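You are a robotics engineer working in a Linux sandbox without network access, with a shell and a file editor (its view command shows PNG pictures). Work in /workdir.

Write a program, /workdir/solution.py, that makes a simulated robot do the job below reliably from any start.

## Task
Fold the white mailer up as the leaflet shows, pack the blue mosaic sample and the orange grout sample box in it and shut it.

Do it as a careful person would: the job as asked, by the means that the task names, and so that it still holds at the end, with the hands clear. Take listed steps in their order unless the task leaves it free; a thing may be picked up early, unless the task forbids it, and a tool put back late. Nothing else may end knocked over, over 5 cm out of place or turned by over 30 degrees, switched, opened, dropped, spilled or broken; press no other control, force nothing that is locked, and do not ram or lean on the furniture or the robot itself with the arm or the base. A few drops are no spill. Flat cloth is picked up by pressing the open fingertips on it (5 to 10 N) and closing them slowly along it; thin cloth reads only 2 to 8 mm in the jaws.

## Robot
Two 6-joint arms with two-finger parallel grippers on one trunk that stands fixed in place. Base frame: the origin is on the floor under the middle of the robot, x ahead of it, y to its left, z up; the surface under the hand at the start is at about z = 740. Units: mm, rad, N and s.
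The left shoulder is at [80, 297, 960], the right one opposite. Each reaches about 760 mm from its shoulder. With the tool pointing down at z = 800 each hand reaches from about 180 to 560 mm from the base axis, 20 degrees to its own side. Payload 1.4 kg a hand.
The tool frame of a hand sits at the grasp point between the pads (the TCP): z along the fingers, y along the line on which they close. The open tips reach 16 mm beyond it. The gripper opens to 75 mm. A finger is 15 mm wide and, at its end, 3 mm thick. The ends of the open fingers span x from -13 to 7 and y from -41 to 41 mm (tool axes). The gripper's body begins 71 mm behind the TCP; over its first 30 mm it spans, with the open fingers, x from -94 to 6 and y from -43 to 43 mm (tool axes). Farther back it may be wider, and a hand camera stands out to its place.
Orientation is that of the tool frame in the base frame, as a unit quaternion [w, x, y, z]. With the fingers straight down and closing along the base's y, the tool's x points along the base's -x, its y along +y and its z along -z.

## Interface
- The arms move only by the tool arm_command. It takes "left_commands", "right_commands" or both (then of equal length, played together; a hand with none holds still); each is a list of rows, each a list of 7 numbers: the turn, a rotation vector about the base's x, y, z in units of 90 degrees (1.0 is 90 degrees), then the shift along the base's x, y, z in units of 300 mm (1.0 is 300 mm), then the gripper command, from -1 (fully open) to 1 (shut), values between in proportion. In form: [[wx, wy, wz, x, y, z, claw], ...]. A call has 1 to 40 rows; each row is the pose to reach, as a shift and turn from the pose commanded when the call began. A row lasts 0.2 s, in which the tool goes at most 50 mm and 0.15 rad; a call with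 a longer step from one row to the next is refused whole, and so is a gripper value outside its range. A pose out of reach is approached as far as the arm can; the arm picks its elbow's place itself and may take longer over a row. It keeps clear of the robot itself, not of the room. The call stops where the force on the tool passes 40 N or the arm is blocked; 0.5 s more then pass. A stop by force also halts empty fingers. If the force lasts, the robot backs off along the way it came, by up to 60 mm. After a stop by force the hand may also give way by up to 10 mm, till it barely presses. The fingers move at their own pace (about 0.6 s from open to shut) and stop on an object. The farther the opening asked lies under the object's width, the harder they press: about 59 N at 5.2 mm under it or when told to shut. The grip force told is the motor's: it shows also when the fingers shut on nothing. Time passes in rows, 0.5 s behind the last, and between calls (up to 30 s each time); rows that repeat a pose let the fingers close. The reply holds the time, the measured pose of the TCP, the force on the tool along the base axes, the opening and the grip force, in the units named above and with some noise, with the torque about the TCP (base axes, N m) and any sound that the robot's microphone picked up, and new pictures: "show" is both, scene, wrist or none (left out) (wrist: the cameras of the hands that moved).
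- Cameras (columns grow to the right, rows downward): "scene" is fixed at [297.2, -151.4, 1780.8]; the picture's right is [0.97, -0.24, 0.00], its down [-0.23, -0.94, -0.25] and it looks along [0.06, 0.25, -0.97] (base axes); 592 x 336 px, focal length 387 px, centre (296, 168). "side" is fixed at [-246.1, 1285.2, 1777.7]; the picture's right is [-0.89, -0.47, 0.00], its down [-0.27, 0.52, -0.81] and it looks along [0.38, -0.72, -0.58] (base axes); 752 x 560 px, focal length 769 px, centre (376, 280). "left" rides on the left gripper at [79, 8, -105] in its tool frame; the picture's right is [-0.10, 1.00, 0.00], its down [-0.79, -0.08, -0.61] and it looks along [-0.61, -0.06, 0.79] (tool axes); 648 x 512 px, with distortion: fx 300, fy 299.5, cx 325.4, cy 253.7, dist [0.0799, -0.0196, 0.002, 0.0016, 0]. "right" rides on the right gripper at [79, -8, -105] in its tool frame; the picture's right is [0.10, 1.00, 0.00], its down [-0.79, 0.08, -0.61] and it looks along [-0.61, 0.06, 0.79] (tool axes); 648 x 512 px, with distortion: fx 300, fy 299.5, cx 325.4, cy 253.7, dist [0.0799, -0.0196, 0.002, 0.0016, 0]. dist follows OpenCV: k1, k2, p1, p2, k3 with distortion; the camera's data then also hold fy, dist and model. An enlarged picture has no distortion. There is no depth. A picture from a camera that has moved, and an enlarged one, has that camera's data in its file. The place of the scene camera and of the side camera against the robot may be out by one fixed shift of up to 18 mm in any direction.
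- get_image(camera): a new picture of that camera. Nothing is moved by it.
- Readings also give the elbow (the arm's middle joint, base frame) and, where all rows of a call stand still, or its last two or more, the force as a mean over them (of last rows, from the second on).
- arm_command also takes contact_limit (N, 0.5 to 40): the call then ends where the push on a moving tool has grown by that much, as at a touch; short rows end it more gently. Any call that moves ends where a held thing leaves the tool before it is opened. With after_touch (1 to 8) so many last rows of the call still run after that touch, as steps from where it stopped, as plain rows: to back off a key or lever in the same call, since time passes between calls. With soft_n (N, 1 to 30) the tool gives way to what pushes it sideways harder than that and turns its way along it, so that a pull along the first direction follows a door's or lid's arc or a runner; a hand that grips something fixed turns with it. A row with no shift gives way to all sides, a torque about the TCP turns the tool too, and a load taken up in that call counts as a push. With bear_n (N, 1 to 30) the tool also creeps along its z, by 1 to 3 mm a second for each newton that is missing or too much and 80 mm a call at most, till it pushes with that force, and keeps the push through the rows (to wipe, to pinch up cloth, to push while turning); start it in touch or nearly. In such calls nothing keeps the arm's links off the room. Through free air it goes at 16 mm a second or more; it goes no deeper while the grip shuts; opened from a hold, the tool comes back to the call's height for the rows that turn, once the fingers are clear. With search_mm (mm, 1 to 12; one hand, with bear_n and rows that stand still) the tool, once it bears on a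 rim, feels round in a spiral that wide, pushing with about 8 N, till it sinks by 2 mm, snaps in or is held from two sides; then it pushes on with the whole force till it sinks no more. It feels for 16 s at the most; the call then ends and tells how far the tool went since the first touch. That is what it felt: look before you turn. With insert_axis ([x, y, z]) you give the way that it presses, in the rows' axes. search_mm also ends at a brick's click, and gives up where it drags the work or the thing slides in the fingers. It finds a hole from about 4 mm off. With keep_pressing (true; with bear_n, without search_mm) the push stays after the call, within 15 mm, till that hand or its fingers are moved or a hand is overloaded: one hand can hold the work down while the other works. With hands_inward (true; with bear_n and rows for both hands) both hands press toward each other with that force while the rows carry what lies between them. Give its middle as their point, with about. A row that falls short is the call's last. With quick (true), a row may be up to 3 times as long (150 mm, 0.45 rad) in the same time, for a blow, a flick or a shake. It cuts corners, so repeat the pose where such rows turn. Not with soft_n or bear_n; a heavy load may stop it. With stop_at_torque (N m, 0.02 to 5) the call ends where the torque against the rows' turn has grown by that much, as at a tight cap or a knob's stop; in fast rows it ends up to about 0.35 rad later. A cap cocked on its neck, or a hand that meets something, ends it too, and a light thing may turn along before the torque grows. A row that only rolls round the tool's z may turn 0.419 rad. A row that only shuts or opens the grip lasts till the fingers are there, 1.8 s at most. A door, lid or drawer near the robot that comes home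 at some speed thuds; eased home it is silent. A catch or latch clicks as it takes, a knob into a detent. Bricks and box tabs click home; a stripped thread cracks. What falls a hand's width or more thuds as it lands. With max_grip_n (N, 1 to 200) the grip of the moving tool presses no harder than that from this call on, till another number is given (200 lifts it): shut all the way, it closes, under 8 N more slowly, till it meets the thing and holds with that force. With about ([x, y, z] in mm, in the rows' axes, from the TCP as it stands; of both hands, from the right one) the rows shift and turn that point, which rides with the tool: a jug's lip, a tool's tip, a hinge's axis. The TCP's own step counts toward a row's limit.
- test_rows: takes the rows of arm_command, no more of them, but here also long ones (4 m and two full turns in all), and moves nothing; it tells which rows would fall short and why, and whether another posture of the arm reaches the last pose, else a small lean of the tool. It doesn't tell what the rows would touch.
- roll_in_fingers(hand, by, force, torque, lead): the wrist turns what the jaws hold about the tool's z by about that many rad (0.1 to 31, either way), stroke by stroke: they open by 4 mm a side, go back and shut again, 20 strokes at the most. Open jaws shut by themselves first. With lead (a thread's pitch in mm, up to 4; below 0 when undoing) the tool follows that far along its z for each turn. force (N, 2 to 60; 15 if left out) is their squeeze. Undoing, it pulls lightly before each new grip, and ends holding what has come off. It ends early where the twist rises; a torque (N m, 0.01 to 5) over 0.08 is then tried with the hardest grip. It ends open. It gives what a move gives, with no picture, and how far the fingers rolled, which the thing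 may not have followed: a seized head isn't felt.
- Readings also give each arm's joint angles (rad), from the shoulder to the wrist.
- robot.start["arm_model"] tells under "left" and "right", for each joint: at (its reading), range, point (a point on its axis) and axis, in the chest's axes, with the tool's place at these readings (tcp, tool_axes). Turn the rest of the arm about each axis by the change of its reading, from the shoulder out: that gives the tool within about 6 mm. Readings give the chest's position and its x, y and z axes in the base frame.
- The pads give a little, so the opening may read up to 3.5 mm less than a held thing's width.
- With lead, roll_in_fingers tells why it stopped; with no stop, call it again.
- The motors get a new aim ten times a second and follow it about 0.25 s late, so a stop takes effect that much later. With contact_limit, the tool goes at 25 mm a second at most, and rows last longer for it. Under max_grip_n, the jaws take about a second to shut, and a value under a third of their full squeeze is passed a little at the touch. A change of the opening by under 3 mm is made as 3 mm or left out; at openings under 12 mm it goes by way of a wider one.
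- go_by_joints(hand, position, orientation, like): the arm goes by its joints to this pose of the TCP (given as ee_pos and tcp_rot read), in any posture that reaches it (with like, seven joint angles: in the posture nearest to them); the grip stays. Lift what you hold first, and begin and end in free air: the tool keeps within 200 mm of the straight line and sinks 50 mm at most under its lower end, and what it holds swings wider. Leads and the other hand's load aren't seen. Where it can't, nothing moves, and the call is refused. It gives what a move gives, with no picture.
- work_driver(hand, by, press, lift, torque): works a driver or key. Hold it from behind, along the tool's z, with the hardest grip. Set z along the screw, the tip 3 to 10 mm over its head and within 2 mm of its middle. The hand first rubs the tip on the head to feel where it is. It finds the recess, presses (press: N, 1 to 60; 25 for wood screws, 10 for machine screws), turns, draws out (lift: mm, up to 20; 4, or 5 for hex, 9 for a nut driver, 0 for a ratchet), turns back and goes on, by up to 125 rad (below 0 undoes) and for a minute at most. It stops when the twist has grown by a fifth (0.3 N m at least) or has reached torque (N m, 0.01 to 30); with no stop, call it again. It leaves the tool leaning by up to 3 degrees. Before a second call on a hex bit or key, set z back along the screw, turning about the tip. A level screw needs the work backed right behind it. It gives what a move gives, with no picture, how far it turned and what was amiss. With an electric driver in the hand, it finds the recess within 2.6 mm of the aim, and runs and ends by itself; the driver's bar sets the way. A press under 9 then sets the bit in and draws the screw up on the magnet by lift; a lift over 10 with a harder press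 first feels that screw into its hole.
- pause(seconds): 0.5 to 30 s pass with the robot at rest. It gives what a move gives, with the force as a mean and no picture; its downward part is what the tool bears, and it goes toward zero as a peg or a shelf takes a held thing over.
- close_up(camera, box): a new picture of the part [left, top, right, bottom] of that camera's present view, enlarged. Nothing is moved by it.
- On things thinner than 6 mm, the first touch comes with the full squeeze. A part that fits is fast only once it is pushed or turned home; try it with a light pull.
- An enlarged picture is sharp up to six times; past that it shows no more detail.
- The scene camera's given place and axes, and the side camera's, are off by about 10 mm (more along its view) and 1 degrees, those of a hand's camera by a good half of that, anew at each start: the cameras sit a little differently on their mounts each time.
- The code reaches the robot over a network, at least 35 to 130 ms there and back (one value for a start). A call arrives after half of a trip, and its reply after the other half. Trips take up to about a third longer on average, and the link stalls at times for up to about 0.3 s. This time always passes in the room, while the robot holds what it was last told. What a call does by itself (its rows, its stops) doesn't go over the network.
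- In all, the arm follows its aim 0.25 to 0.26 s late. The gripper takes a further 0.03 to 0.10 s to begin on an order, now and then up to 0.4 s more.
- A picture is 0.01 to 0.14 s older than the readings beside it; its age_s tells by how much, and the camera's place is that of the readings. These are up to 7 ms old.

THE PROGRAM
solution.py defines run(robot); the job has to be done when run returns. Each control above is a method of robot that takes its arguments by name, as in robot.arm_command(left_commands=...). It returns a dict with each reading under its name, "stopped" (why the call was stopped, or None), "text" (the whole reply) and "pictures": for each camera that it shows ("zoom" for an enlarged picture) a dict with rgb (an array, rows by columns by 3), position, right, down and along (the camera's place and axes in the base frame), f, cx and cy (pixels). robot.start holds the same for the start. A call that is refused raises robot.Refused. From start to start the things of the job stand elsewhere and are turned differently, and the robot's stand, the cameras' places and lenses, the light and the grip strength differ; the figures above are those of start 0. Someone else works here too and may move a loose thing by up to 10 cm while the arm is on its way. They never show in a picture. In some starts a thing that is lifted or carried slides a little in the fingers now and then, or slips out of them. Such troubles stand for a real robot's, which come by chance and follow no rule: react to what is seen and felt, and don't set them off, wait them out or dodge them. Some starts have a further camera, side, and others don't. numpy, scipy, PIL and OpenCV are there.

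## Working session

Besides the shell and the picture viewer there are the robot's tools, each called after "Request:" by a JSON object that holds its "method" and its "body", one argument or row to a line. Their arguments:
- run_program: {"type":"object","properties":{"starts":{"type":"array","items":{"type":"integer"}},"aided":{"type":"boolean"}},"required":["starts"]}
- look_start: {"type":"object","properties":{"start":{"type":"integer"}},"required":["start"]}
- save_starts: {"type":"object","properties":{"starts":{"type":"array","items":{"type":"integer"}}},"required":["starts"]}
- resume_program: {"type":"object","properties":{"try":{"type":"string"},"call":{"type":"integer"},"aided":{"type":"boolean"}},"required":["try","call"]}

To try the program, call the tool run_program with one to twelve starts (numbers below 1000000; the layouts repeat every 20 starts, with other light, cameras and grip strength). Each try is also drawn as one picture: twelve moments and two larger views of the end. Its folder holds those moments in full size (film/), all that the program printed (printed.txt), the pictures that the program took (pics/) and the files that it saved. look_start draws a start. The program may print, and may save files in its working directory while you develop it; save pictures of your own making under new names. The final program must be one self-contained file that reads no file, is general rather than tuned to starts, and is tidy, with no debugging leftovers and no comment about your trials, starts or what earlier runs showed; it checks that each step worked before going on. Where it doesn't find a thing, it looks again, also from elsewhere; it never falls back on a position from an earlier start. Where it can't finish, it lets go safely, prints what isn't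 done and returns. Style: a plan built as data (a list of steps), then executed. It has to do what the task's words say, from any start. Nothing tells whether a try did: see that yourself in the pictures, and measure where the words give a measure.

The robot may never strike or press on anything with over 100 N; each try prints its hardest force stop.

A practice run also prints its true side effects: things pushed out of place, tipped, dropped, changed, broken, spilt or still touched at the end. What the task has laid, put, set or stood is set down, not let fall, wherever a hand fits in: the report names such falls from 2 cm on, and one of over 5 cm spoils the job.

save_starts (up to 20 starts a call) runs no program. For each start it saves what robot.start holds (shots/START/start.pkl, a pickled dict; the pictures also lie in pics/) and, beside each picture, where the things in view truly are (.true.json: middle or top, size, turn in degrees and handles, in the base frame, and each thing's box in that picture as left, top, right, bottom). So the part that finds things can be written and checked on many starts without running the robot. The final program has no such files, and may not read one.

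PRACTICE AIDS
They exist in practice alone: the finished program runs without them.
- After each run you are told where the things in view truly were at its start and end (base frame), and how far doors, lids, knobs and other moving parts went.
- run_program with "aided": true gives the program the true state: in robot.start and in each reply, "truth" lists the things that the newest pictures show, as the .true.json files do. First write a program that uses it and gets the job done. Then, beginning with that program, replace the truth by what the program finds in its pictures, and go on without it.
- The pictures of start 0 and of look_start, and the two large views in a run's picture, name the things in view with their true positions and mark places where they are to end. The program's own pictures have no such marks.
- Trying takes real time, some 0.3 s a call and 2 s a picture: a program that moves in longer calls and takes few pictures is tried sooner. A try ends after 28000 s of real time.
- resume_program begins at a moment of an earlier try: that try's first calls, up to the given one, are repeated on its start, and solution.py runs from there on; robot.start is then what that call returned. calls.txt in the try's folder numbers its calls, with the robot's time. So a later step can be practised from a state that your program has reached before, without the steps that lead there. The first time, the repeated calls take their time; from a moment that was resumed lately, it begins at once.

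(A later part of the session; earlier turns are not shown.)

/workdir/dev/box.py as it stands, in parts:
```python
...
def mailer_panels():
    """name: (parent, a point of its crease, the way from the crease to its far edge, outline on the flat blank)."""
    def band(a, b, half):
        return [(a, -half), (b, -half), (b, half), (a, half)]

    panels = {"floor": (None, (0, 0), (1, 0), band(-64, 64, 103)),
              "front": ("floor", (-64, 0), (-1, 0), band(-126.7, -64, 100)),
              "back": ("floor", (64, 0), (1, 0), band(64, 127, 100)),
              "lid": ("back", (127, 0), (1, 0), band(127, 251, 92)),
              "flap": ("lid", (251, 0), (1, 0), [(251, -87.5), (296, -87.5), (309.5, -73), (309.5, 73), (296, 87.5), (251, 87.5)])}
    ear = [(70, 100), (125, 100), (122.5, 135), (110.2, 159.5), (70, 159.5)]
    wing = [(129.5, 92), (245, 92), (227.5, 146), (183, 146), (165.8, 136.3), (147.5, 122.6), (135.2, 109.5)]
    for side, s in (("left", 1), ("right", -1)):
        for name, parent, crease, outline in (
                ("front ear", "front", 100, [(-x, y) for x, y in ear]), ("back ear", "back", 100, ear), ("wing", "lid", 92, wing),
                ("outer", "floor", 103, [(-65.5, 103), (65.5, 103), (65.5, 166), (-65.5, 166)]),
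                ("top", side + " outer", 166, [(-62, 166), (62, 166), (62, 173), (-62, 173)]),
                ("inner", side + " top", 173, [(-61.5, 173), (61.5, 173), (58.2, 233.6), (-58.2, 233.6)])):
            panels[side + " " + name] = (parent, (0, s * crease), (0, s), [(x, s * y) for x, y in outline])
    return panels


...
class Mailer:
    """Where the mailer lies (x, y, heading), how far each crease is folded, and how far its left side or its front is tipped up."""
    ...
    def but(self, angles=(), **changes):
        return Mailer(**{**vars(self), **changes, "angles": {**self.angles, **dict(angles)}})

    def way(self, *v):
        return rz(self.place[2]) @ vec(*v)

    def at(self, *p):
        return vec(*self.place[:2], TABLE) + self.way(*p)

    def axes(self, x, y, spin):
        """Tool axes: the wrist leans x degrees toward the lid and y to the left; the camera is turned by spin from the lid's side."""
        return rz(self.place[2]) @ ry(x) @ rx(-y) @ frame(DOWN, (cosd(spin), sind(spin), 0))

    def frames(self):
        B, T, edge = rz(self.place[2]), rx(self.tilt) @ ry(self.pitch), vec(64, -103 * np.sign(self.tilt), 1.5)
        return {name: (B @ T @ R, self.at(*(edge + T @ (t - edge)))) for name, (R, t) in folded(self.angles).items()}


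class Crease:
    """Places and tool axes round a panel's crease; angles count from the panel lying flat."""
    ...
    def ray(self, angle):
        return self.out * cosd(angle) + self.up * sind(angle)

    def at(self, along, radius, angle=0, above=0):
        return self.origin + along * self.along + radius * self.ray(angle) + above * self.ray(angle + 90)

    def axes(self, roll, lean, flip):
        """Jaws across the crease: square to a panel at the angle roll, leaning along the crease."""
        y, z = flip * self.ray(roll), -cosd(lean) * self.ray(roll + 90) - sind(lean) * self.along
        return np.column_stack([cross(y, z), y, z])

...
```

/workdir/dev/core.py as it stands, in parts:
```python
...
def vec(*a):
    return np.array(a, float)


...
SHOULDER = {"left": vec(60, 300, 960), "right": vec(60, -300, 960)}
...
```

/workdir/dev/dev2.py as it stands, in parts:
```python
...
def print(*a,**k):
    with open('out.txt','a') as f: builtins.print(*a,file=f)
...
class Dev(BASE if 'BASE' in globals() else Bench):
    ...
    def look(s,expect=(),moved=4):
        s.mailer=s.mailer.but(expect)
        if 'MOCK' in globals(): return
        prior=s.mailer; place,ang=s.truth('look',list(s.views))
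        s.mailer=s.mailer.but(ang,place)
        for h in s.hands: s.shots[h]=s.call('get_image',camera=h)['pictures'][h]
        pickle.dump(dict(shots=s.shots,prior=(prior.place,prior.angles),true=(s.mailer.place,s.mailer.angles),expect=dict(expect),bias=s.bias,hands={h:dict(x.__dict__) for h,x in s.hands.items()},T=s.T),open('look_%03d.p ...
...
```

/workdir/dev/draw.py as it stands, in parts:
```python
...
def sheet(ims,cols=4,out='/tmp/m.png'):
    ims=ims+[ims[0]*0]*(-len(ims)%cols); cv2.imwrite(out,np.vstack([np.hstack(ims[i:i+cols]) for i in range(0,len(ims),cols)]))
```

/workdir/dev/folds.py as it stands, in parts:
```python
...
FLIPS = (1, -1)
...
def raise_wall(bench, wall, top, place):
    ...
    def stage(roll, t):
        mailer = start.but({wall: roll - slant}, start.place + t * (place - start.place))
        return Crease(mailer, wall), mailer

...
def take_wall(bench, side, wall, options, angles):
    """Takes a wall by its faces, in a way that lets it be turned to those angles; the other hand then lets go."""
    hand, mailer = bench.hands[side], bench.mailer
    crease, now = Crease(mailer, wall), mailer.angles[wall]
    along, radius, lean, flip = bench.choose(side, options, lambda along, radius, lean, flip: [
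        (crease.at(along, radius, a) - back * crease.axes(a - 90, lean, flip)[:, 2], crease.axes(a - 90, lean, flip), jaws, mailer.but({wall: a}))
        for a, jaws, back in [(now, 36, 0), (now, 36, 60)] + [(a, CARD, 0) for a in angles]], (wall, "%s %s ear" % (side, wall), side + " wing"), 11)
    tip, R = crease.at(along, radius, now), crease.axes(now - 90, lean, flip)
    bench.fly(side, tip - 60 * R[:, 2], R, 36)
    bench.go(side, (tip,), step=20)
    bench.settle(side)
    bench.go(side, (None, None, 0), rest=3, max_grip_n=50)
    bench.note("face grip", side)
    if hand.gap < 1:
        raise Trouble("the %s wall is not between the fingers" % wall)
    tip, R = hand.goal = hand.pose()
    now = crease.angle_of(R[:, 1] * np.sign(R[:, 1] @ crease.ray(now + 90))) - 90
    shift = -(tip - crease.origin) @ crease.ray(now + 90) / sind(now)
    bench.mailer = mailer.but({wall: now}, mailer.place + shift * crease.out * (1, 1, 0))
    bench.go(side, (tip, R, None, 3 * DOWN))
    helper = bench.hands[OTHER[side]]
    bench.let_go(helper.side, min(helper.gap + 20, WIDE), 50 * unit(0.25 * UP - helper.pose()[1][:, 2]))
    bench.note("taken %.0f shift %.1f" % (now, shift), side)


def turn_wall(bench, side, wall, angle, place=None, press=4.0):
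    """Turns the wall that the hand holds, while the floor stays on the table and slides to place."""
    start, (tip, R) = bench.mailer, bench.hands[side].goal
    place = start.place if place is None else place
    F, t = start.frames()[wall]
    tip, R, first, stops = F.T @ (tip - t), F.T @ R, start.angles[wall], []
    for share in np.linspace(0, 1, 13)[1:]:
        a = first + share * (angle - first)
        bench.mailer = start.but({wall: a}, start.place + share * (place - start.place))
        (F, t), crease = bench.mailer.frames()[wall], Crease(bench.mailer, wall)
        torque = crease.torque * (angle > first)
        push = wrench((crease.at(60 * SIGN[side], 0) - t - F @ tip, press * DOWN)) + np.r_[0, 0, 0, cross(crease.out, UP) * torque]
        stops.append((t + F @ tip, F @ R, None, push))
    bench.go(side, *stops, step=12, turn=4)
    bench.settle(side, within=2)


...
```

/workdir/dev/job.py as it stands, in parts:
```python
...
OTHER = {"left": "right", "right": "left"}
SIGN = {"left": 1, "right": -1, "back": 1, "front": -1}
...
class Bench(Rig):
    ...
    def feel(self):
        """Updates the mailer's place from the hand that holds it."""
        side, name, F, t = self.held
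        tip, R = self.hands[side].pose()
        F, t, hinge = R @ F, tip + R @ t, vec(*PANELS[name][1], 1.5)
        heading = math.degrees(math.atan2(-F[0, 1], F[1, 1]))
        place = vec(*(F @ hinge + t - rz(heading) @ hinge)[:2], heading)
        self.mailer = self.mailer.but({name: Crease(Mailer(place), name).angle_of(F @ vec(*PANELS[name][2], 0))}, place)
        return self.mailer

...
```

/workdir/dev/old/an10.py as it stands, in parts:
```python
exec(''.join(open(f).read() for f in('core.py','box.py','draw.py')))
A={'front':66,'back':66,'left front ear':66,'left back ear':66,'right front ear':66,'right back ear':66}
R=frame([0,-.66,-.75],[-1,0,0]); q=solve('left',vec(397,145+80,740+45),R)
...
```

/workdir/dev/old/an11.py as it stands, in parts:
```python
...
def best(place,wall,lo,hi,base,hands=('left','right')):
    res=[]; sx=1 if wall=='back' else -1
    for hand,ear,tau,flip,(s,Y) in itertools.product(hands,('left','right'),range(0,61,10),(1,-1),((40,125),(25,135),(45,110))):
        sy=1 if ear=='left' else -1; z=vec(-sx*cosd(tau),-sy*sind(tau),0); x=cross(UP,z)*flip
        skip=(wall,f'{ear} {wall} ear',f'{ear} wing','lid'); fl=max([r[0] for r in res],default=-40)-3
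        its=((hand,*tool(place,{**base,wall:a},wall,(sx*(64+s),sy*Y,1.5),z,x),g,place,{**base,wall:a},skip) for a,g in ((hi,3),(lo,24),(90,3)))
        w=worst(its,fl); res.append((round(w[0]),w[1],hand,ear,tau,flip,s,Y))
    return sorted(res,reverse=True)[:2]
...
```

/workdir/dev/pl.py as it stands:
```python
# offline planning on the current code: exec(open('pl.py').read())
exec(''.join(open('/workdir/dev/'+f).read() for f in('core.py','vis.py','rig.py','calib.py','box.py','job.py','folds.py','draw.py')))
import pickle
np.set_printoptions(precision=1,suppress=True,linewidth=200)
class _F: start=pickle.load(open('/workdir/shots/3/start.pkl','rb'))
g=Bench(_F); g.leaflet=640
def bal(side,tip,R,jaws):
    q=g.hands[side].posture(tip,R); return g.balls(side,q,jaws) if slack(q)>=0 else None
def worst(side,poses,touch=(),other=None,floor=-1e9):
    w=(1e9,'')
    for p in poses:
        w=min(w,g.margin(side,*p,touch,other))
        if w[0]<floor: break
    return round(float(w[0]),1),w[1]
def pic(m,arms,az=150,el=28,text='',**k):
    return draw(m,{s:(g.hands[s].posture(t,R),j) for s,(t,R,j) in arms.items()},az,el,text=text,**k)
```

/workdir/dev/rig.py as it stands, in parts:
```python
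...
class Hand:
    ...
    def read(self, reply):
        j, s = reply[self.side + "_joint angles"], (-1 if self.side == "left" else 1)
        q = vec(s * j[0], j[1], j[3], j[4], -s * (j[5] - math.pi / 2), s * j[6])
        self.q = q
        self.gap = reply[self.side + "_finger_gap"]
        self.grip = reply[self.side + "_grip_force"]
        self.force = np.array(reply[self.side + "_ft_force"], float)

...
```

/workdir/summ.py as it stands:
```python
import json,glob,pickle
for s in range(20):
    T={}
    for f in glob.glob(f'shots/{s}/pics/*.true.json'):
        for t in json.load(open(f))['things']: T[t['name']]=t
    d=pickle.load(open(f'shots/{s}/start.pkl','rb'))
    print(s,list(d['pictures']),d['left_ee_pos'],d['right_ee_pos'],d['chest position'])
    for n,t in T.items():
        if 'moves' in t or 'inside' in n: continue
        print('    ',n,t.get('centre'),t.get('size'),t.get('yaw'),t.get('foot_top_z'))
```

```bash
cd /workdir/dev; sed -i 's/s.mailer.but(ang,place)/s.mailer.but(ang,place=s.mailer.place if place is None else place)/' dev2.py
sed -i 's/{wall: roll - slant}, start.place/{wall: roll - slant}, place=start.place/; s/{wall: now}, mailer.place/{wall: now}, place=mailer.place/; s/{wall: a}, start.place/{wall: a}, place=start.place/' folds.py
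sed -i 's/0))}, place)/0))}, place=place)/' job.py
cd ..; python3 summ.py | cut -c1-200
cat > /tmp/t1.py <<'E'
exec(open('/workdir/dev/pl.py').read())
g.leaflet=2000
import time
for side in ('left','right'):
    s=SIGN[side]; w=OTHER[side]; res=[]
    for x,y,h in product((280,340,400),(100,170,240,310),(0,20,40,60,80)):
        h=h*s; best=(-999,)
        ang={'front':87,**{a+' '+b+' ear':75 for a in SHOULDER for b in('front','back')},'left outer':49,'right outer':49}
        for along,lean,flip in product((20*s,45*s),(30*s,42*s,54*s),FLIPS):
            poses=[]
            for p in (87,60,30,0):
                m=Mailer((x,y,h),{**ang,'back':max(25,p)},pitch=p); c=Crease(m,'front'); poses.append((c.at(along,36,87),c.axes(-3,lean,flip),3,m))
            r=worst(side,poses,('front',),None,best[0])
            if r[0]>best[0]: best=(*r,along,lean,flip)
        res.append(((x,y,h),best))
    print(side)
    for r in res:
        if r[1][0]>3: print(r)
E
time python3 /tmp/t1.py
```

```text
0 ['scene', 'right', 'left', 'side'] [296.6, 258.4, 952.2] [299.7, -402.0, 977.5] [-0.1, 0.1, 959.9]
     white mailer [315.0, 242.0, 741.0] [206.0, 128.0, 3.0] -88.0 [740.0, 743.0]
     blue mosaic sample [332.0, -121.0, 760.0] [105.0, 50.0, 17.0] -90.0 [752.0, 769.0]
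     orange grout sample box [422.0, -124.0, 761.0] [90.0, 46.0, 18.0] -95.0 [752.0, 770.0]
     blue work shorts [414.0, -318.0, 772.0] None None None
1 ['scene', 'right', 'left', 'side'] [367.2, 460.8, 952.1] [297.3, -257.9, 1019.6] [-0.1, -0.0, 960.0]
     white mailer [276.0, 66.0, 741.0] [206.0, 128.0, 3.0] -107.0 [740.0, 743.0]
     blue mosaic sample [261.0, -256.0, 760.0] [105.0, 50.0, 17.0] -86.0 [752.0, 769.0]
     orange grout sample box [351.0, -252.0, 761.0] [90.0, 46.0, 18.0] -91.0 [752.0, 770.0]
     sample board [306.0, -254.0, 746.0] [140.0, 180.0, 12.0] -88.0 [740.0, 752.0]
     blue work shorts [414.0, -468.0, 772.0] None None None
2 ['scene', 'right', 'left', 'side'] [297.0, 257.4, 1026.8] [273.4, -15.8, 954.5] [0.1, -0.1, 960.1]
     white mailer [301.0, 284.0, 741.0] [206.0, 128.0, 3.0] -82.0 [740.0, 743.0]
     blue mosaic sample [230.0, -182.0, 760.0] [105.0, 50.0, 17.0] -85.0 [752.0, 769.0]
     orange grout sample box [319.0, -177.0, 761.0] [90.0, 46.0, 18.0] -90.0 [752.0, 770.0]
     sample board [274.0, -180.0, 746.0] [140.0, 180.0, 12.0] -87.0 [740.0, 752.0]
3 ['scene', 'right', 'left', 'side'] [349.4, 181.5, 953.2] [333.7, -514.2, 952.7] [-0.2, -0.2, 960.0]
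     white mailer [397.0, 145.0, 741.0] [206.0, 128.0, 3.0] -91.0 [740.0, 743.0]
     blue mosaic sample [439.0, -185.0, 760.0] [105.0, 50.0, 17.0] -83.0 [752.0, 769.0]
     orange grout sample box [528.0, -176.0, 761.0] [90.0, 46.0, 18.0] -88.0 [752.0, 770.0]
     blue work shorts [514.0, -368.0, 772.0] None None None
4 ['scene', 'right', 'left', 'side'] [317.3, 237.1, 1009.7] [273.4, -18.9, 953.3] [-0.0, -0.0, 960.2]
     white mailer [266.0, 249.0, 741.0] [206.0, 128.0, 3.0] -121.0 [740.0, 743.0]
     blue mosaic sample [247.0, -142.0, 760.0] [105.0, 50.0, 17.0] -82.0 [752.0, 769.0]
     orange grout sample box [336.0, -133.0, 761.0] [90.0, 46.0, 18.0] -87.0 [752.0, 770.0]
     sample board [291.0, -138.0, 746.0] [140.0, 180.0, 12.0] -84.0 [740.0, 752.0]
5 ['scene', 'right', 'left', 'side'] [317.7, 235.4, 1027.2] [289.3, -427.0, 952.2] [-0.1, 0.1, 960.1]
     white mailer [371.0, 194.0, 741.0] [206.0, 128.0, 3.0] -67.0 [740.0, 743.0]
     blue mosaic sample [399.0, -114.0, 760.0] [105.0, 50.0, 17.0] -97.0 [752.0, 769.0]
     orange grout sample box [487.0, -128.0, 761.0] [90.0, 46.0, 18.0] -102.0 [752.0, 770.0]
     blue work shorts [464.0, -318.0, 772.0] None None None
6 ['scene', 'right', 'left', 'side'] [313.0, 119.0, 952.9] [337.1, -511.4, 954.3] [0.1, 0.1, 959.9]
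     white mailer [389.0, 150.0, 741.0] [206.0, 128.0, 3.0] -96.0 [740.0, 743.0]
     blue mosaic sample [403.0, -182.0, 760.0] [105.0, 50.0, 17.0] -83.0 [752.0, 769.0]
     orange grout sample box [493.0, -174.0, 761.0] [90.0, 46.0, 18.0] -88.0 [752.0, 770.0]
     blue work shorts [514.0, -368.0, 772.0] None None None
7 ['scene', 'right', 'left', 'side'] [328.9, 291.9, 1022.2] [301.3, -399.4, 950.9] [-0.0, 0.2, 960.1]
     white mailer [251.0, 242.0, 741.0] [206.0, 128.0, 3.0] -83.0 [740.0, 743.0]
     blue mosaic sample [348.0, -136.0, 760.0] [105.0, 50.0, 17.0] -85.0 [752.0, 769.0]
     orange grout sample box [438.0, -131.0, 761.0] [90.0, 46.0, 18.0] -90.0 [752.0, 770.0]
     blue work shorts [414.0, -318.0, 772.0] None None None
8 ['scene', 'right', 'left', 'side'] [262.5, 81.4, 1006.8] [278.4, -574.0, 953.3] [0.0, -0.0, 960.0]
     white mailer [324.0, 68.0, 741.0] [206.0, 128.0, 3.0] -110.0 [740.0, 743.0]
     blue mosaic sample [354.0, -271.0, 760.0] [105.0, 50.0, 17.0] -98.0 [752.0, 769.0]
     orange grout sample box [442.0, -286.0, 761.0] [90.0, 46.0, 18.0] -103.0 [752.0, 770.0]
     blue work shorts [464.0, -468.0, 772.0] None None None
9 ['scene', 'right', 'left', 'side'] [263.3, 77.5, 991.3] [334.2, -208.6, 990.5] [0.0, 0.2, 960.0]
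     white mailer [342.0, 97.0, 741.0] [206.0, 128.0, 3.0] -71.0 [740.0, 743.0]
     blue mosaic sample [369.0, -217.0, 760.0] [105.0, 50.0, 17.0] -94.0 [752.0, 769.0]
     orange grout sample box [459.0, -226.0, 761.0] [90.0, 46.0, 18.0] -99.0 [752.0, 770.0]
     sample board [414.0, -222.0, 746.0] [140.0, 180.0, 12.0] -96.0 [740.0, 752.0]
10 ['scene', 'right', 'left', 'side'] [255.9, 474.4, 1013.9] [272.6, -454.9, 952.2] [0.1, -0.1, 960.0]
     white mailer [465.0, 157.0, 741.0] [206.0, 128.0, 3.0] -61.0 [740.0, 743.0]
     blue mosaic sample [429.0, -174.0, 760.0] [105.0, 50.0, 17.0] -90.0 [752.0, 769.0]
     orange grout sample box [519.0, -177.0, 761.0] [90.0, 46.0, 18.0] -95.0 [752.0, 770.0]
     blue work shorts [564.0, -368.0, 772.0] None None None
     sample board [474.0, -176.0, 746.0] [140.0, 180.0, 12.0] -92.0 [740.0, 752.0]
11 ['scene', 'right', 'left', 'side'] [359.1, 164.1, 953.7] [271.6, -450.1, 1002.4] [0.2, 0.0, 960.0]
     white mailer [405.0, 163.0, 741.0] [206.0, 128.0, 3.0] -104.0 [740.0, 743.0]
     blue mosaic sample [350.0, -187.0, 760.0] [105.0, 50.0, 17.0] -86.0 [752.0, 769.0]
     orange grout sample box [440.0, -184.0, 761.0] [90.0, 46.0, 18.0] -91.0 [752.0, 770.0]
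12 ['scene', 'right', 'left', 'side'] [324.2, 225.5, 991.0] [285.7, -425.1, 995.3] [-0.0, -0.1, 959.9]
     white mailer [446.0, 212.0, 741.0] [206.0, 128.0, 3.0] -95.0 [740.0, 743.0]
     blue mosaic sample [388.0, -138.0, 760.0] [105.0, 50.0, 17.0] -77.0 [752.0, 769.0]
     orange grout sample box [477.0, -121.0, 761.0] [90.0, 46.0, 18.0] -82.0 [752.0, 770.0]
     blue work shorts [514.0, -318.0, 772.0] None None None
13 ['scene', 'right', 'left', 'side'] [313.9, 239.1, 1013.0] [286.1, -427.0, 951.0] [0.0, -0.1, 960.0]
     white mailer [264.0, 191.0, 741.0] [206.0, 128.0, 3.0] -72.0 [740.0, 743.0]
     blue mosaic sample [299.0, -178.0, 760.0] [105.0, 50.0, 17.0] -70.0 [752.0, 769.0]
     orange grout sample box [384.0, -149.0, 761.0] [90.0, 46.0, 18.0] -75.0 [752.0, 770.0]
     blue work shorts [364.0, -368.0, 772.0] None None None
14 ['scene', 'right', 'left', 'side'] [294.4, 157.4, 1015.7] [314.1, -114.6, 994.9] [0.0, 0.2, 959.9]
     white mailer [304.0, 182.0, 741.0] [206.0, 128.0, 3.0] -85.0 [740.0, 743.0]
     blue mosaic sample [355.0, -173.0, 760.0] [105.0, 50.0, 17.0] -93.0 [752.0, 769.0]
     orange grout sample box [445.0, -180.0, 761.0] [90.0, 46.0, 18.0] -98.0 [752.0, 770.0]
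     sample board [400.0, -177.0, 746.0] [140.0, 180.0, 12.0] -95.0 [740.0, 752.0]
15 ['scene', 'right', 'left', 'side'] [255.8, 92.7, 1012.4] [285.2, -173.1, 990.1] [0.2, 0.0, 960.1]
     white mailer [312.0, 68.0, 741.0] [206.0, 128.0, 3.0] -103.0 [740.0, 743.0]
     blue mosaic sample [464.0, -223.0, 760.0] [105.0, 50.0, 17.0] 78.0 [752.0, 769.0]
     orange grout sample box [376.0, -202.0, 761.0] [90.0, 46.0, 18.0] 73.0 [752.0, 770.0]
     sample board [420.0, -212.0, 746.0] [140.0, 180.0, 12.0] 76.0 [740.0, 752.0]
16 ['scene', 'right', 'left', 'side'] [316.1, 112.1, 953.3] [308.1, -131.0, 1004.4] [0.0, -0.1, 959.9]
     white mailer [376.0, 143.0, 741.0] [206.0, 128.0, 3.0] -67.0 [740.0, 743.0]
     blue mosaic sample [381.0, -189.0, 760.0] [105.0, 50.0, 17.0] -85.0 [752.0, 769.0]
     orange grout sample box [471.0, -185.0, 761.0] [90.0, 46.0, 18.0] -90.0 [752.0, 770.0]
     sample board [426.0, -187.0, 746.0] [140.0, 180.0, 12.0] -87.0 [740.0, 752.0]
17 ['scene', 'right', 'left', 'side'] [287.2, 171.1, 1003.7] [270.8, -37.8, 954.5] [-0.1, -0.1, 960.0]
     white mailer [296.0, 219.0, 741.0] [206.0, 128.0, 3.0] -84.0 [740.0, 743.0]
     blue mosaic sample [244.0, -138.0, 760.0] [105.0, 50.0, 17.0] 162.0 [752.0, 769.0]
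     orange grout sample box [213.0, -222.0, 761.0] [90.0, 46.0, 18.0] 157.0 [752.0, 770.0]
     sample board [228.0, -180.0, 746.0] [140.0, 180.0, 12.0] 160.0 [740.0, 752.0]
18 ['scene', 'right', 'left', 'side'] [259.7, 88.3, 1017.4] [368.6, -239.1, 953.0] [0.0, 0.1, 960.0]
     white mailer [309.0, 86.0, 741.0] [206.0, 128.0, 3.0] -120.0 [740.0, 743.0]
     blue mosaic sample [268.0, -221.0, 760.0] [105.0, 50.0, 17.0] -90.0 [752.0, 769.0]
     orange grout sample box [358.0, -224.0, 761.0] [90.0, 46.0, 18.0] -95.0 [752.0, 770.0]
     sample board [313.0, -222.0, 746.0] [140.0, 180.0, 12.0] -92.0 [740.0, 752.0]
     blue work shorts [414.0, -418.0, 772.0] None None None
19 ['scene', 'right', 'left', 'side'] [322.7, 227.5, 952.4] [281.7, -433.3, 952.0] [-0.0, -0.0, 960.1]
     white mailer [346.0, 182.0, 741.0] [206.0, 128.0, 3.0] -97.0 [740.0, 743.0]
     blue mosaic sample [400.0, -155.0, 760.0] [105.0, 50.0, 17.0] 89.0 [752.0, 769.0]
     orange grout sample box [310.0, -150.0, 761.0] [90.0, 46.0, 18.0] 84.0 [752.0, 770.0]
     blue work shorts [464.0, -368.0, 772.0] None None None
left
((400, 100, 80), (4.1, 'left inner', 20, 30, -1))
((400, 170, 80), (4.1, 'left inner', 20, 30, -1))
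right
((400, 100, -60), (4.1, 'right inner', -20, -30, 1))
((400, 100, -80), (4.1, 'right inner', -20, -30, 1))
((400, 170, -40), (4.0, 'right inner', -20, -30, 1))
real	0m6.149s
user	0m6.014s
sys	0m0.129s
```

```bash
cat > /tmp/t1.py <<'E'
exec(open('/workdir/dev/pl.py').read())
g.leaflet=2000
for side in ('left','right'):
    s=SIGN[side]; w=OTHER[side]; print(side)
    for x,y in product((300,370,440),(100,170,240,310)):
        row=[]
        for h in (0,20,40,60,80,100):
            h=h*s; best=(-999,)
            ang={'front':87,**{a+' '+b+' ear':75 for a in SHOULDER for b in('front','back')},'left outer':49,'right outer':49}
            for along,lean,flip in product((0,30*s),(0,15*s,30*s,42*s,54*s),FLIPS):
                poses=[]
                for p in (87,60,30,0):
                    m=Mailer((x,y,h),{**ang,'back':max(25,p)},pitch=p); c=Crease(m,'front'); poses.append((c.at(along,36,87),c.axes(-3,lean,flip),3,m))
                r=worst(side,poses,('front',),None,best[0])
                if r[0]>best[0]: best=(*r,along,lean,flip)
            row.append('%4.0f %-7s%3d%4d%2d'%(best[0],best[1].replace('left ','').replace('right ','')[:7],*best[2:]))
        print(x,y,'|'.join(row))
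E
time python3 /tmp/t1.py
```

```text
left
300 100 -165 reach    0  54 1|-141 reach   30  54 1| -29 trunk    0  54-1| -44 trunk    0  54-1|  -9 trunk    0  15-1| -12 trunk    0   0-1
300 170 -168 reach    0  54 1|-140 reach    0  54 1|-135 reach    0  54-1| -44 trunk    0  54-1| -46 trunk   30  30-1| -18 trunk   30   0-1
300 240 -176 reach    0  54 1|-152 reach    0  54 1|-128 reach   30  54 1|-122 reach    0  54-1|-105 reach    0  42-1| -25 trunk    0  30-1
300 310 -193 reach    0  54 1|-168 reach    0  54 1|-145 reach    0  54 1|-122 reach   30  54 1|-120 reach    0  54-1| -38 trunk    0  42-1
370 100 -200 reach    0   0 1|-157 reach   30  54 1| -12 inner    0  54-1| -10 inner    0  42-1|  10 reach    0  30-1|  15 reach    0  15-1
370 170 -200 reach    0   0 1|-168 reach   30  54 1|-156 reach   30  42 1| -12 inner    0  54-1|  10 reach    0  30-1|   9 reach    0  15-1
370 240 -200 reach    0   0 1|-183 reach    0  54 1|-146 reach    0  54 1|-126 reach    0  54-1| -10 inner    0  42-1|   7 trunk    0  30-1
370 310 -200 reach    0   0 1|-200 reach    0   0 1|-166 reach    0  54 1|-133 reach   30  54 1| -12 inner    0  54-1| -11 inner    0  42-1
440 100 -200 reach    0   0 1|-200 reach    0   0 1| -12 inner    0  54-1|  -1 inner   30  54-1|  14 reach    0  30-1|  20 reach    0  15-1
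440 170 -200 reach    0   0 1|-200 reach    0   0 1|-156 reach   30  54 1|  -1 inner   30  54-1|   6 reach    0  30-1|  19 inner    0  30-1
440 240 -200 reach    0   0 1|-200 reach    0   0 1|-172 reach   30  54 1|-109 reach    0  54-1|  -0 inner   30  54-1|   9 reach    0  30-1
440 310 -200 reach    0   0 1|-200 reach    0   0 1|-200 reach    0   0 1|-149 reach   30  54 1|  -0 inner   30  54-1|   8 reach    0  30-1
right
300 100 -171 reach  -30 -54-1| -10 inner    0 -42 1| -29 trunk    0 -54 1| -12 trunk    0 -15 1|  -9 trunk    0 -15 1|-119 reach  -30 -54-1
300 170 -200 reach  -30 -54-1| -10 inner    0 -42 1| -29 trunk    0 -54 1| -46 trunk  -30 -30 1|-120 reach    0 -54-1|-200 reach    0   0 1
300 240 -200 reach    0   0 1| -10 inner    0 -42 1| -29 trunk    0 -54 1| -44 trunk    0 -54 1|-200 reach    0   0 1|-200 reach    0   0 1
300 310 -200 reach    0   0 1| -12 inner    0 -54 1| -29 trunk    0 -54 1|-136 reach  -30 -54-1|-200 reach    0   0 1|-200 reach    0   0 1
370 100 -200 reach    0   0 1|  -1 inner  -30 -54 1|   5 reach    0 -30 1|  19 inner    0 -30 1|   5 reach    0 -30 1|-119 reach    0 -54-1
370 170 -200 reach    0   0 1|  -1 inner  -30 -54 1|  13 reach    0 -30 1|  -6 trunk  -30 -30 1|-107 reach    0 -30-1|-200 reach    0   0 1
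370 240 -200 reach    0   0 1|  -1 inner  -30 -54 1|  -1 inner  -30 -54 1| -12 inner    0 -54 1|-200 reach    0   0 1|-200 reach    0   0 1
370 310 -200 reach    0   0 1|-200 reach    0   0 1|  -1 inner  -30 -54 1|-149 reach  -30 -54-1|-200 reach    0   0 1|-200 reach    0   0 1
440 100 -200 reach    0   0 1|-200 reach    0   0 1|  -1 inner  -30 -54 1|  19 inner    0 -30 1|  -4 inner  -30 -30 1|-108 reach    0 -54-1
440 170 -200 reach    0   0 1|-105 reach  -30 -54 1|  -1 inner  -30 -54 1|  -1 inner  -30 -54 1| -14 reach    0 -54 1|-200 reach    0   0 1
440 240 -200 reach    0   0 1|-192 reach    0 -54-1|  -1 inner  -30 -54 1|  -1 inner  -30 -54 1|-200 reach    0   0 1|-200 reach    0   0 1
440 310 -200 reach    0   0 1|-195 reach  -30 -54-1|  -1 inner  -30 -54 1|-200 reach    0   0 1|-200 reach    0   0 1|-200 reach    0   0 1
real	0m10.904s
user	0m10.891s
sys	0m0.058s
```

```bash
cat > /tmp/t2.py <<'E'
exec(open('/workdir/dev/pl.py').read())
g.leaflet=2000
def rollposes(m,w,lean,flip,along=0):
    c=Crease(m,w+' outer'); out=[]
    for roll,gap,up,done in((0,30,38,1),(-90,70,42,0),(-45,60,40,1)):
        mm=m.but({w+' outer':90,w+' top':90*done,w+' inner':90*done,w+' front ear':90,w+' back ear':90})
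        out.append((c.at(along,3,0,up)-c.ray(roll)*gap/2,c.axes(roll,lean,flip),gap,mm))
    return out
for side in ('left','right'):
    s=SIGN[side]; w=OTHER[side]; print(side)
    for x,y in product((260,310,360,410),(130,180,230)):
        row=[]
        for h in (-40,-20,0,20,40):
            best=(-999,)
            ang={'front':87,**{a+' '+b+' ear':80 for a in SHOULDER for b in('front','back')},'left outer':49,'right outer':49}
            for e,lean,flip in product((75,95),(-135,-125,-145),FLIPS):
                poses=[]
                for p in (87,60,30):
                    m=Mailer((x,y,h),{**ang,'back':max(25,p),side+' front ear':e},pitch=p); c=Crease(m,side+' front ear'); poses.append((c.at(-64-40,42,e),c.axes(e-90,lean,flip),3,m))
                r=worst(side,poses,(side+' front ear',side+' back ear'),None,best[0])
                if r[0]>best[0]: best=(*r,e,lean,flip,poses[0])
            o=bal(side,*best[-1][:3]); b2=(-999,)
            for lean,flip in product((-58,-45,-30),FLIPS):
                r=worst(w,rollposes(best[-1][3],w,lean,flip),[w+' '+n for n in('outer','top','inner','front ear','back ear')],o,b2[0])
                if r[0]>b2[0]: b2=(*r,lean,flip)
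            sh=lambda n:n.replace('left ','').replace('right ','')[:5]
            row.append('%4.0f %-5s%3d%5d /%4.0f %-5s%4d'%(best[0],sh(best[1]),*best[2:4],b2[0],sh(b2[1]),b2[2]))
        print(x,y,'|'.join(row))
E
time python3 /tmp/t2.py
```

```text
left
260 130 -180 reach 95 -145 / -14 front -30|-118 reach 95 -145 /-103 reach -58|  -4 front 95 -145 /-138 reach -58|   6 reach 95 -135 /-200 reach -58|  14 reach 95 -125 /-200 reach -58
260 180 -110 reach 75 -145 / -14 front -30|-108 reach 75 -145 / -18 front -58|  -2 front 75 -145 /-200 reach -58|   2 reach 95 -135 /-200 reach -58|   6 reach 95 -125 /-200 reach -58
260 230   -2 front 75 -145 / -14 front -30|  -2 front 75 -145 / -18 front -58|  -2 front 75 -145 /-200 reach -58|  -1 front 75 -145 /-200 reach -58|   6 trunk 95 -135 /-200 reach -58
310 130 -176 reach 95 -145 / -17 front -45|-189 reach 75 -135 /-111 reach -58|-122 reach 95 -145 /-200 reach -58|  -4 front 95 -145 /-200 reach -58|   9 front 95 -135 /-200 reach -58
310 180 -168 reach 95 -145 / -14 front -30|-186 reach 95 -145 /-103 reach -58|-120 reach 95 -145 /-200 reach -58|  -4 front 95 -145 /-200 reach -58|   9 front 95 -135 /-200 reach -58
310 230 -135 reach 75 -145 / -14 front -30|-176 reach 95 -145 /-200 reach -58|-121 reach 75 -145 /-200 reach -58|  -4 front 95 -145 /-200 reach -58|   1 reach 95 -135 /-200 reach -58
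360 130 -200 reach 75 -135 / -17 front -45|-200 reach 75 -135 /-122 reach -58|-173 reach 75 -145 /-200 reach -58|-114 reach 95 -145 /-200 reach -58|   2 reach 95 -135 /-200 reach -58
360 180 -191 reach 75 -145 / -17 front -45|-185 reach 95 -145 /-200 reach -58|-183 reach 75 -145 /-200 reach -58|-119 reach 95 -145 /-200 reach -58|  -4 front 95 -145 /-200 reach -58
360 230 -181 reach 75 -145 / -17 front -45|-176 reach 95 -145 /-200 reach -58|-192 reach 75 -145 /-200 reach -58|-130 reach 95 -145 /-200 reach -58|  -4 front 95 -145 /-200 reach -58
410 130 -200 reach 75 -135 / -17 front -58|-200 reach 75 -135 /-200 reach -58|-200 reach 75 -135 /-200 reach -58|-153 reach 75 -145 /-200 reach -58|  -4 front 95 -145 /-200 reach -58
410 180 -200 reach 75 -135 / -17 front -58|-200 reach 75 -135 /-200 reach -58|-200 reach 75 -135 /-200 reach -58|-162 reach 75 -145 /-200 reach -58|-104 reach 95 -145 /-200 reach -58
410 230 -200 reach 75 -135 /-200 reach -58|-200 reach 75 -135 /-200 reach -58|-200 reach 75 -135 /-200 reach -58|-171 reach 75 -145 /-200 reach -58|-116 reach 95 -145 /-200 reach -58
right
260 130   16 trunk 95 -125 /-189 reach -58|   5 reach 95 -135 /-108 reach -58|-145 reach 95 -145 /  10 front -58|-200 reach 75 -135 /  10 front -58|-200 reach 75 -135 /   3 trunk -45
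260 180   16 trunk 95 -125 /-120 reach -58|  -4 front 95 -145 /-100 reach -58|-200 reach 75 -135 /  10 front -58|-200 reach 75 -135 /  10 front -58|-200 reach 75 -135 /   3 trunk -45
260 230   16 trunk 95 -125 /-114 reach -58| -54 trunk 95 -145 /   2 reach -58|-200 reach 75 -135 /  10 front -58|-200 reach 75 -135 /  10 front -58|-200 reach 75 -135 /   3 trunk -45
310 130   22 front 95 -125 /-185 reach -58|-102 reach 95 -145 /-200 reach -58|-200 reach 75 -135 /-115 reach -58|-200 reach 75 -135 /  10 front -58|-200 reach 75 -135 /  16 reach -45
310 180   22 front 95 -125 /-179 reach -58|-107 reach 95 -145 /-195 reach -58|-200 reach 75 -135 /-111 reach -58|-200 reach 75 -135 /  10 front -58|-200 reach 75 -135 /  10 front -58
310 230   22 front 95 -125 /-189 reach -58|-200 reach 75 -135 /-185 reach -58|-200 reach 75 -135 /-111 reach -58|-200 reach 75 -135 /   7 reach -58|-200 reach 75 -135 /  10 front -58
360 130    9 front 95 -135 /-200 reach -58|-123 reach 95 -145 /-200 reach -58|-200 reach 75 -135 /-193 reach -58|-200 reach 75 -135 /-111 reach -58|-200 reach 75 -135 /  10 front -58
360 180    9 front 95 -135 /-200 reach -58|-200 reach 75 -135 /-193 reach -58|-200 reach 75 -135 /-200 reach -58|-200 reach 75 -135 /-114 reach -58|-200 reach 75 -135 /  10 front -58
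360 230    1 reach 95 -135 /-200 reach -58|-200 reach 75 -135 /-184 reach -58|-200 reach 75 -135 /-200 reach -58|-200 reach 75 -135 /-122 reach -58|-200 reach 75 -135 /  10 front -58
410 130   -4 front 95 -145 /-200 reach -58|-200 reach 75 -135 /-200 reach -58|-200 reach 75 -135 /-200 reach -58|-200 reach 75 -135 /-171 reach -58|-200 reach 75 -135 /   4 reach -58
410 180  -16 front 95 -145 /-200 reach -58|-200 reach 75 -135 /-200 reach -58|-200 reach 75 -135 /-200 reach -58|-200 reach 75 -135 /-181 reach -58|-200 reach 75 -135 /-103 reach -58
410 230 -200 reach 75 -135 /-200 reach -58|-200 reach 75 -135 /-200 reach -58|-200 reach 75 -135 /-200 reach -58|-200 reach 75 -135 /-190 reach -58|-200 reach 75 -135 /-114 reach -58
real	0m5.811s
user	0m5.348s
sys	0m0.161s
```

```bash
cd /workdir/dev
cat > /tmp/t3.py <<'E'
exec(open('/workdir/dev/pl.py').read())
g.leaflet=2000
sh=lambda n:n.replace('left ','l ').replace('right ','r ')[:9]
def best(side,opts,poses,touch,other=None):
    b=(-999,'',None)
    for o in opts:
        r=worst(side,poses(*o),touch,other,b[0])
        if r[0]>b[0]: b=(*r,o)
    return b
E4=lambda e,sides=('left','right'):{a+' '+b+' ear':e for a in sides for b in('front','back')}
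for place in [(400,235,0),(370,235,0),(350,235,0),(350,270,0),(370,270,0),(370,235,-15),(370,235,15)]:
    m=Mailer(place,{'front':80,'back':30,**E4(70,['left']),'left outer':49}); c=Crease(m,'front')
    for ro in [(-45,-40,1),(-45,-40,-1),(-45,-30,1),(-45,-30,-1)]:
        P=(c.at(ro[0],36,80),c.axes(-10,ro[1],ro[2]),3); wr=worst('right',[(*P,m)],['front'])
        if wr[0]<0: continue
        o=bal('right',*P)
        b=best('left',product((30,45,60),(0,10,20,30,40),FLIPS),lambda al,le,fl:[(c.at(al,36,80)-k*c.axes(-10,le,fl)[:,2],c.axes(-10,le,fl),24,m) for k in(0,50)],['front'],o)
        print(place,ro,wr,b)
print('beta')
for place in [(380,235,0),(350,200,0),(350,170,0),(380,170,0),(350,170,-15),(350,170,15),(350,170,30),(380,140,0)]:
    out=[]
    for spin in (-90,90):
        def poses(lx,ly):
            for a,e,gap,k in((88,88,60,0),(30,62,0,1),(60,65,0,.5)):
                m=Mailer(place,{'front':90,'back':a,**E4(85),'right back ear':e,'left outer':49,'right outer':49}); F,t=m.frames()['right back ear']
                yield F@vec(124,-130,1.5)+t-m.way(gap/2,0,0),m.axes(lx*k,-ly,spin),gap,m
        b=best('right',product((0,-10),(0,10,15,20,25,30)),poses,['right back ear','right front ear']); out.append((b[0],sh(b[1]),b[2]))
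    print(place,out)
E
time python3 /tmp/t3.py
```

```text
(400, 235, 0) (-45, -40, 1) (17.5, 'right front ear') (-2.9, 'other arm', (60, 10, 1))
(400, 235, 0) (-45, -30, 1) (26.8, 'right front ear') (-6.8, 'left front ear', (45, 20, 1))
(370, 235, 0) (-45, -40, 1) (17.6, 'right front ear') (-2.9, 'other arm', (60, 10, 1))
(370, 235, 0) (-45, -30, 1) (27.0, 'right front ear') (-6.5, 'left front ear', (45, 20, 1))
(350, 235, 0) (-45, -40, 1) (17.6, 'right front ear') (-2.9, 'other arm', (60, 10, 1))
(350, 235, 0) (-45, -30, 1) (27.1, 'right front ear') (-6.3, 'left front ear', (45, 20, 1))
(350, 270, 0) (-45, -40, 1) (17.6, 'right front ear') (-2.9, 'other arm', (60, 10, 1))
(350, 270, 0) (-45, -30, 1) (27.1, 'right front ear') (-6.3, 'left front ear', (45, 20, 1))
(370, 270, 0) (-45, -40, 1) (17.6, 'right front ear') (-2.9, 'other arm', (60, 10, 1))
(370, 270, 0) (-45, -30, 1) (27.0, 'right front ear') (-6.5, 'left front ear', (45, 20, 1))
(370, 235, -15) (-45, -40, 1) (17.3, 'right front ear') (-2.9, 'other arm', (60, 10, 1))
(370, 235, -15) (-45, -30, 1) (27.1, 'right front ear') (-6.8, 'left front ear', (45, 20, 1))
(370, 235, 15) (-45, -40, 1) (17.8, 'right front ear') (7.2, 'left inner', (60, 40, -1))
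(370, 235, 15) (-45, -30, 1) (26.8, 'right front ear') (7.2, 'left inner', (60, 40, -1))
beta
(380, 235, 0) [(5.0, 'r wing', (-10, 25)), (-133.4, 'reach', (0, 25))]
(350, 200, 0) [(5.0, 'r wing', (0, 25)), (-132.3, 'reach', (0, 25))]
(350, 170, 0) [(5.0, 'r wing', (0, 25)), (-126.5, 'reach', (0, 30))]
(380, 170, 0) [(5.0, 'r wing', (0, 30)), (-121.7, 'reach', (0, 30))]
(350, 170, -15) [(5.1, 'r wing', (0, 10)), (-163.7, 'reach', (0, 25))]
(350, 170, 15) [(4.9, 'r wing', (-10, 30)), (-4.0, 'r inner', (-10, 10))]
(350, 170, 30) [(-200.0, 'reach', (0, 0)), (-200.0, 'reach', (0, 0))]
(380, 140, 0) [(5.0, 'r wing', (0, 30)), (-115.2, 'reach', (0, 30))]
real	0m1.467s
user	0m1.542s
sys	0m0.052s
```

```bash
cat >> /workdir/dev/pl.py <<'E'
sh=lambda n:n.replace('left ','l ').replace('right ','r ')[:10]
def best(side,opts,poses,touch,other=None):
    b=(-999,'',None)
    for o in opts:
        r=worst(side,poses(*o),touch,other,b[0])
        if r[0]>b[0]: b=(*r,o)
    return b
E4=lambda e,sides=('left','right'):{a+' '+b+' ear':e for a in sides for b in('front','back')}
E
cat > /tmp/t3.py <<'E'
exec(open('/workdir/dev/pl.py').read())
g.leaflet=2000
place=(370,235,0)
m=Mailer(place,{'front':75,'back':30,**E4(66,['left']),'left outer':49}); c=Crease(m,'front')
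mb=Mailer((360,190,0),{'front':90,'back':88,**E4(85),'left outer':49,'right outer':49}); cb=Crease(mb,'front')
PB=(mb.at(0,-101,61),mb.axes(0,-25,-90),56); ob=bal('right',*PB)
res=[]
for al,le,fl in product((15,30,45,60,72),(0,10,20,30,40,50),FLIPS):
    a=worst('left',[(cb.at(al,38,90),cb.axes(0,le,fl),24,mb)],['front'],ob)
    if a[0]<0: continue
    row=[]
    for ral in (-45,-70):
        P=(c.at(ral,36,75),c.axes(-15,-40,1),3)
        row.append(worst('left',[(c.at(al,38,75)-k*c.axes(-15,le,fl)[:,2],c.axes(-15,le,fl),24,m) for k in(0,50)],['front'],bal('right',*P)))
    print(al,le,fl,a,row)
ims=[pic(mb,{'right':PB,'left':(cb.at(45,38,90),cb.axes(0,30,1),3)},az,el) for az,el in((180,20),(-60,30))]
ims+=[pic(m,{'right':(c.at(-70,36,75),c.axes(-15,-40,1),3),'left':(c.at(45,38,75),c.axes(-15,30,1),3)},az,el) for az,el in((180,20),(90,30))]
sheet(ims)
E
time python3 /tmp/t3.py
```

```text
30 20 1 (0.3, 'left front ear') [(-2.0, 'left front ear'), (-2.0, 'left front ear')]
45 10 1 (7.1, 'other arm') [(-14.6, 'other arm'), (6.0, 'other arm')]
45 20 -1 (12.5, 'other arm') [(-23.2, 'other arm'), (2.3, 'other arm')]
60 10 -1 (9.8, 'other arm') [(-19.7, 'other arm'), (4.6, 'other arm')]
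60 20 -1 (11.9, 'left inner') [(-8.5, 'other arm'), (19.1, 'left inner')]
60 40 -1 (1.2, 'left inner') [(-123.1, 'reach'), (-123.1, 'reach')]
72 0 -1 (8.2, 'other arm') [(-24.7, 'other arm'), (-1.0, 'other arm')]
72 10 -1 (21.5, 'other arm') [(-8.2, 'other arm'), (16.5, 'other arm')]
72 20 -1 (13.3, 'left inner') [(4.5, 'other arm'), (15.4, 'left inner')]
72 30 -1 (4.0, 'left inner') [(-103.1, 'reach'), (-103.1, 'reach')]
72 40 -1 (1.5, 'left front ear') [(-129.1, 'reach'), (-129.1, 'reach')]
real	0m0.890s
user	0m1.444s
sys	0m0.104s
```

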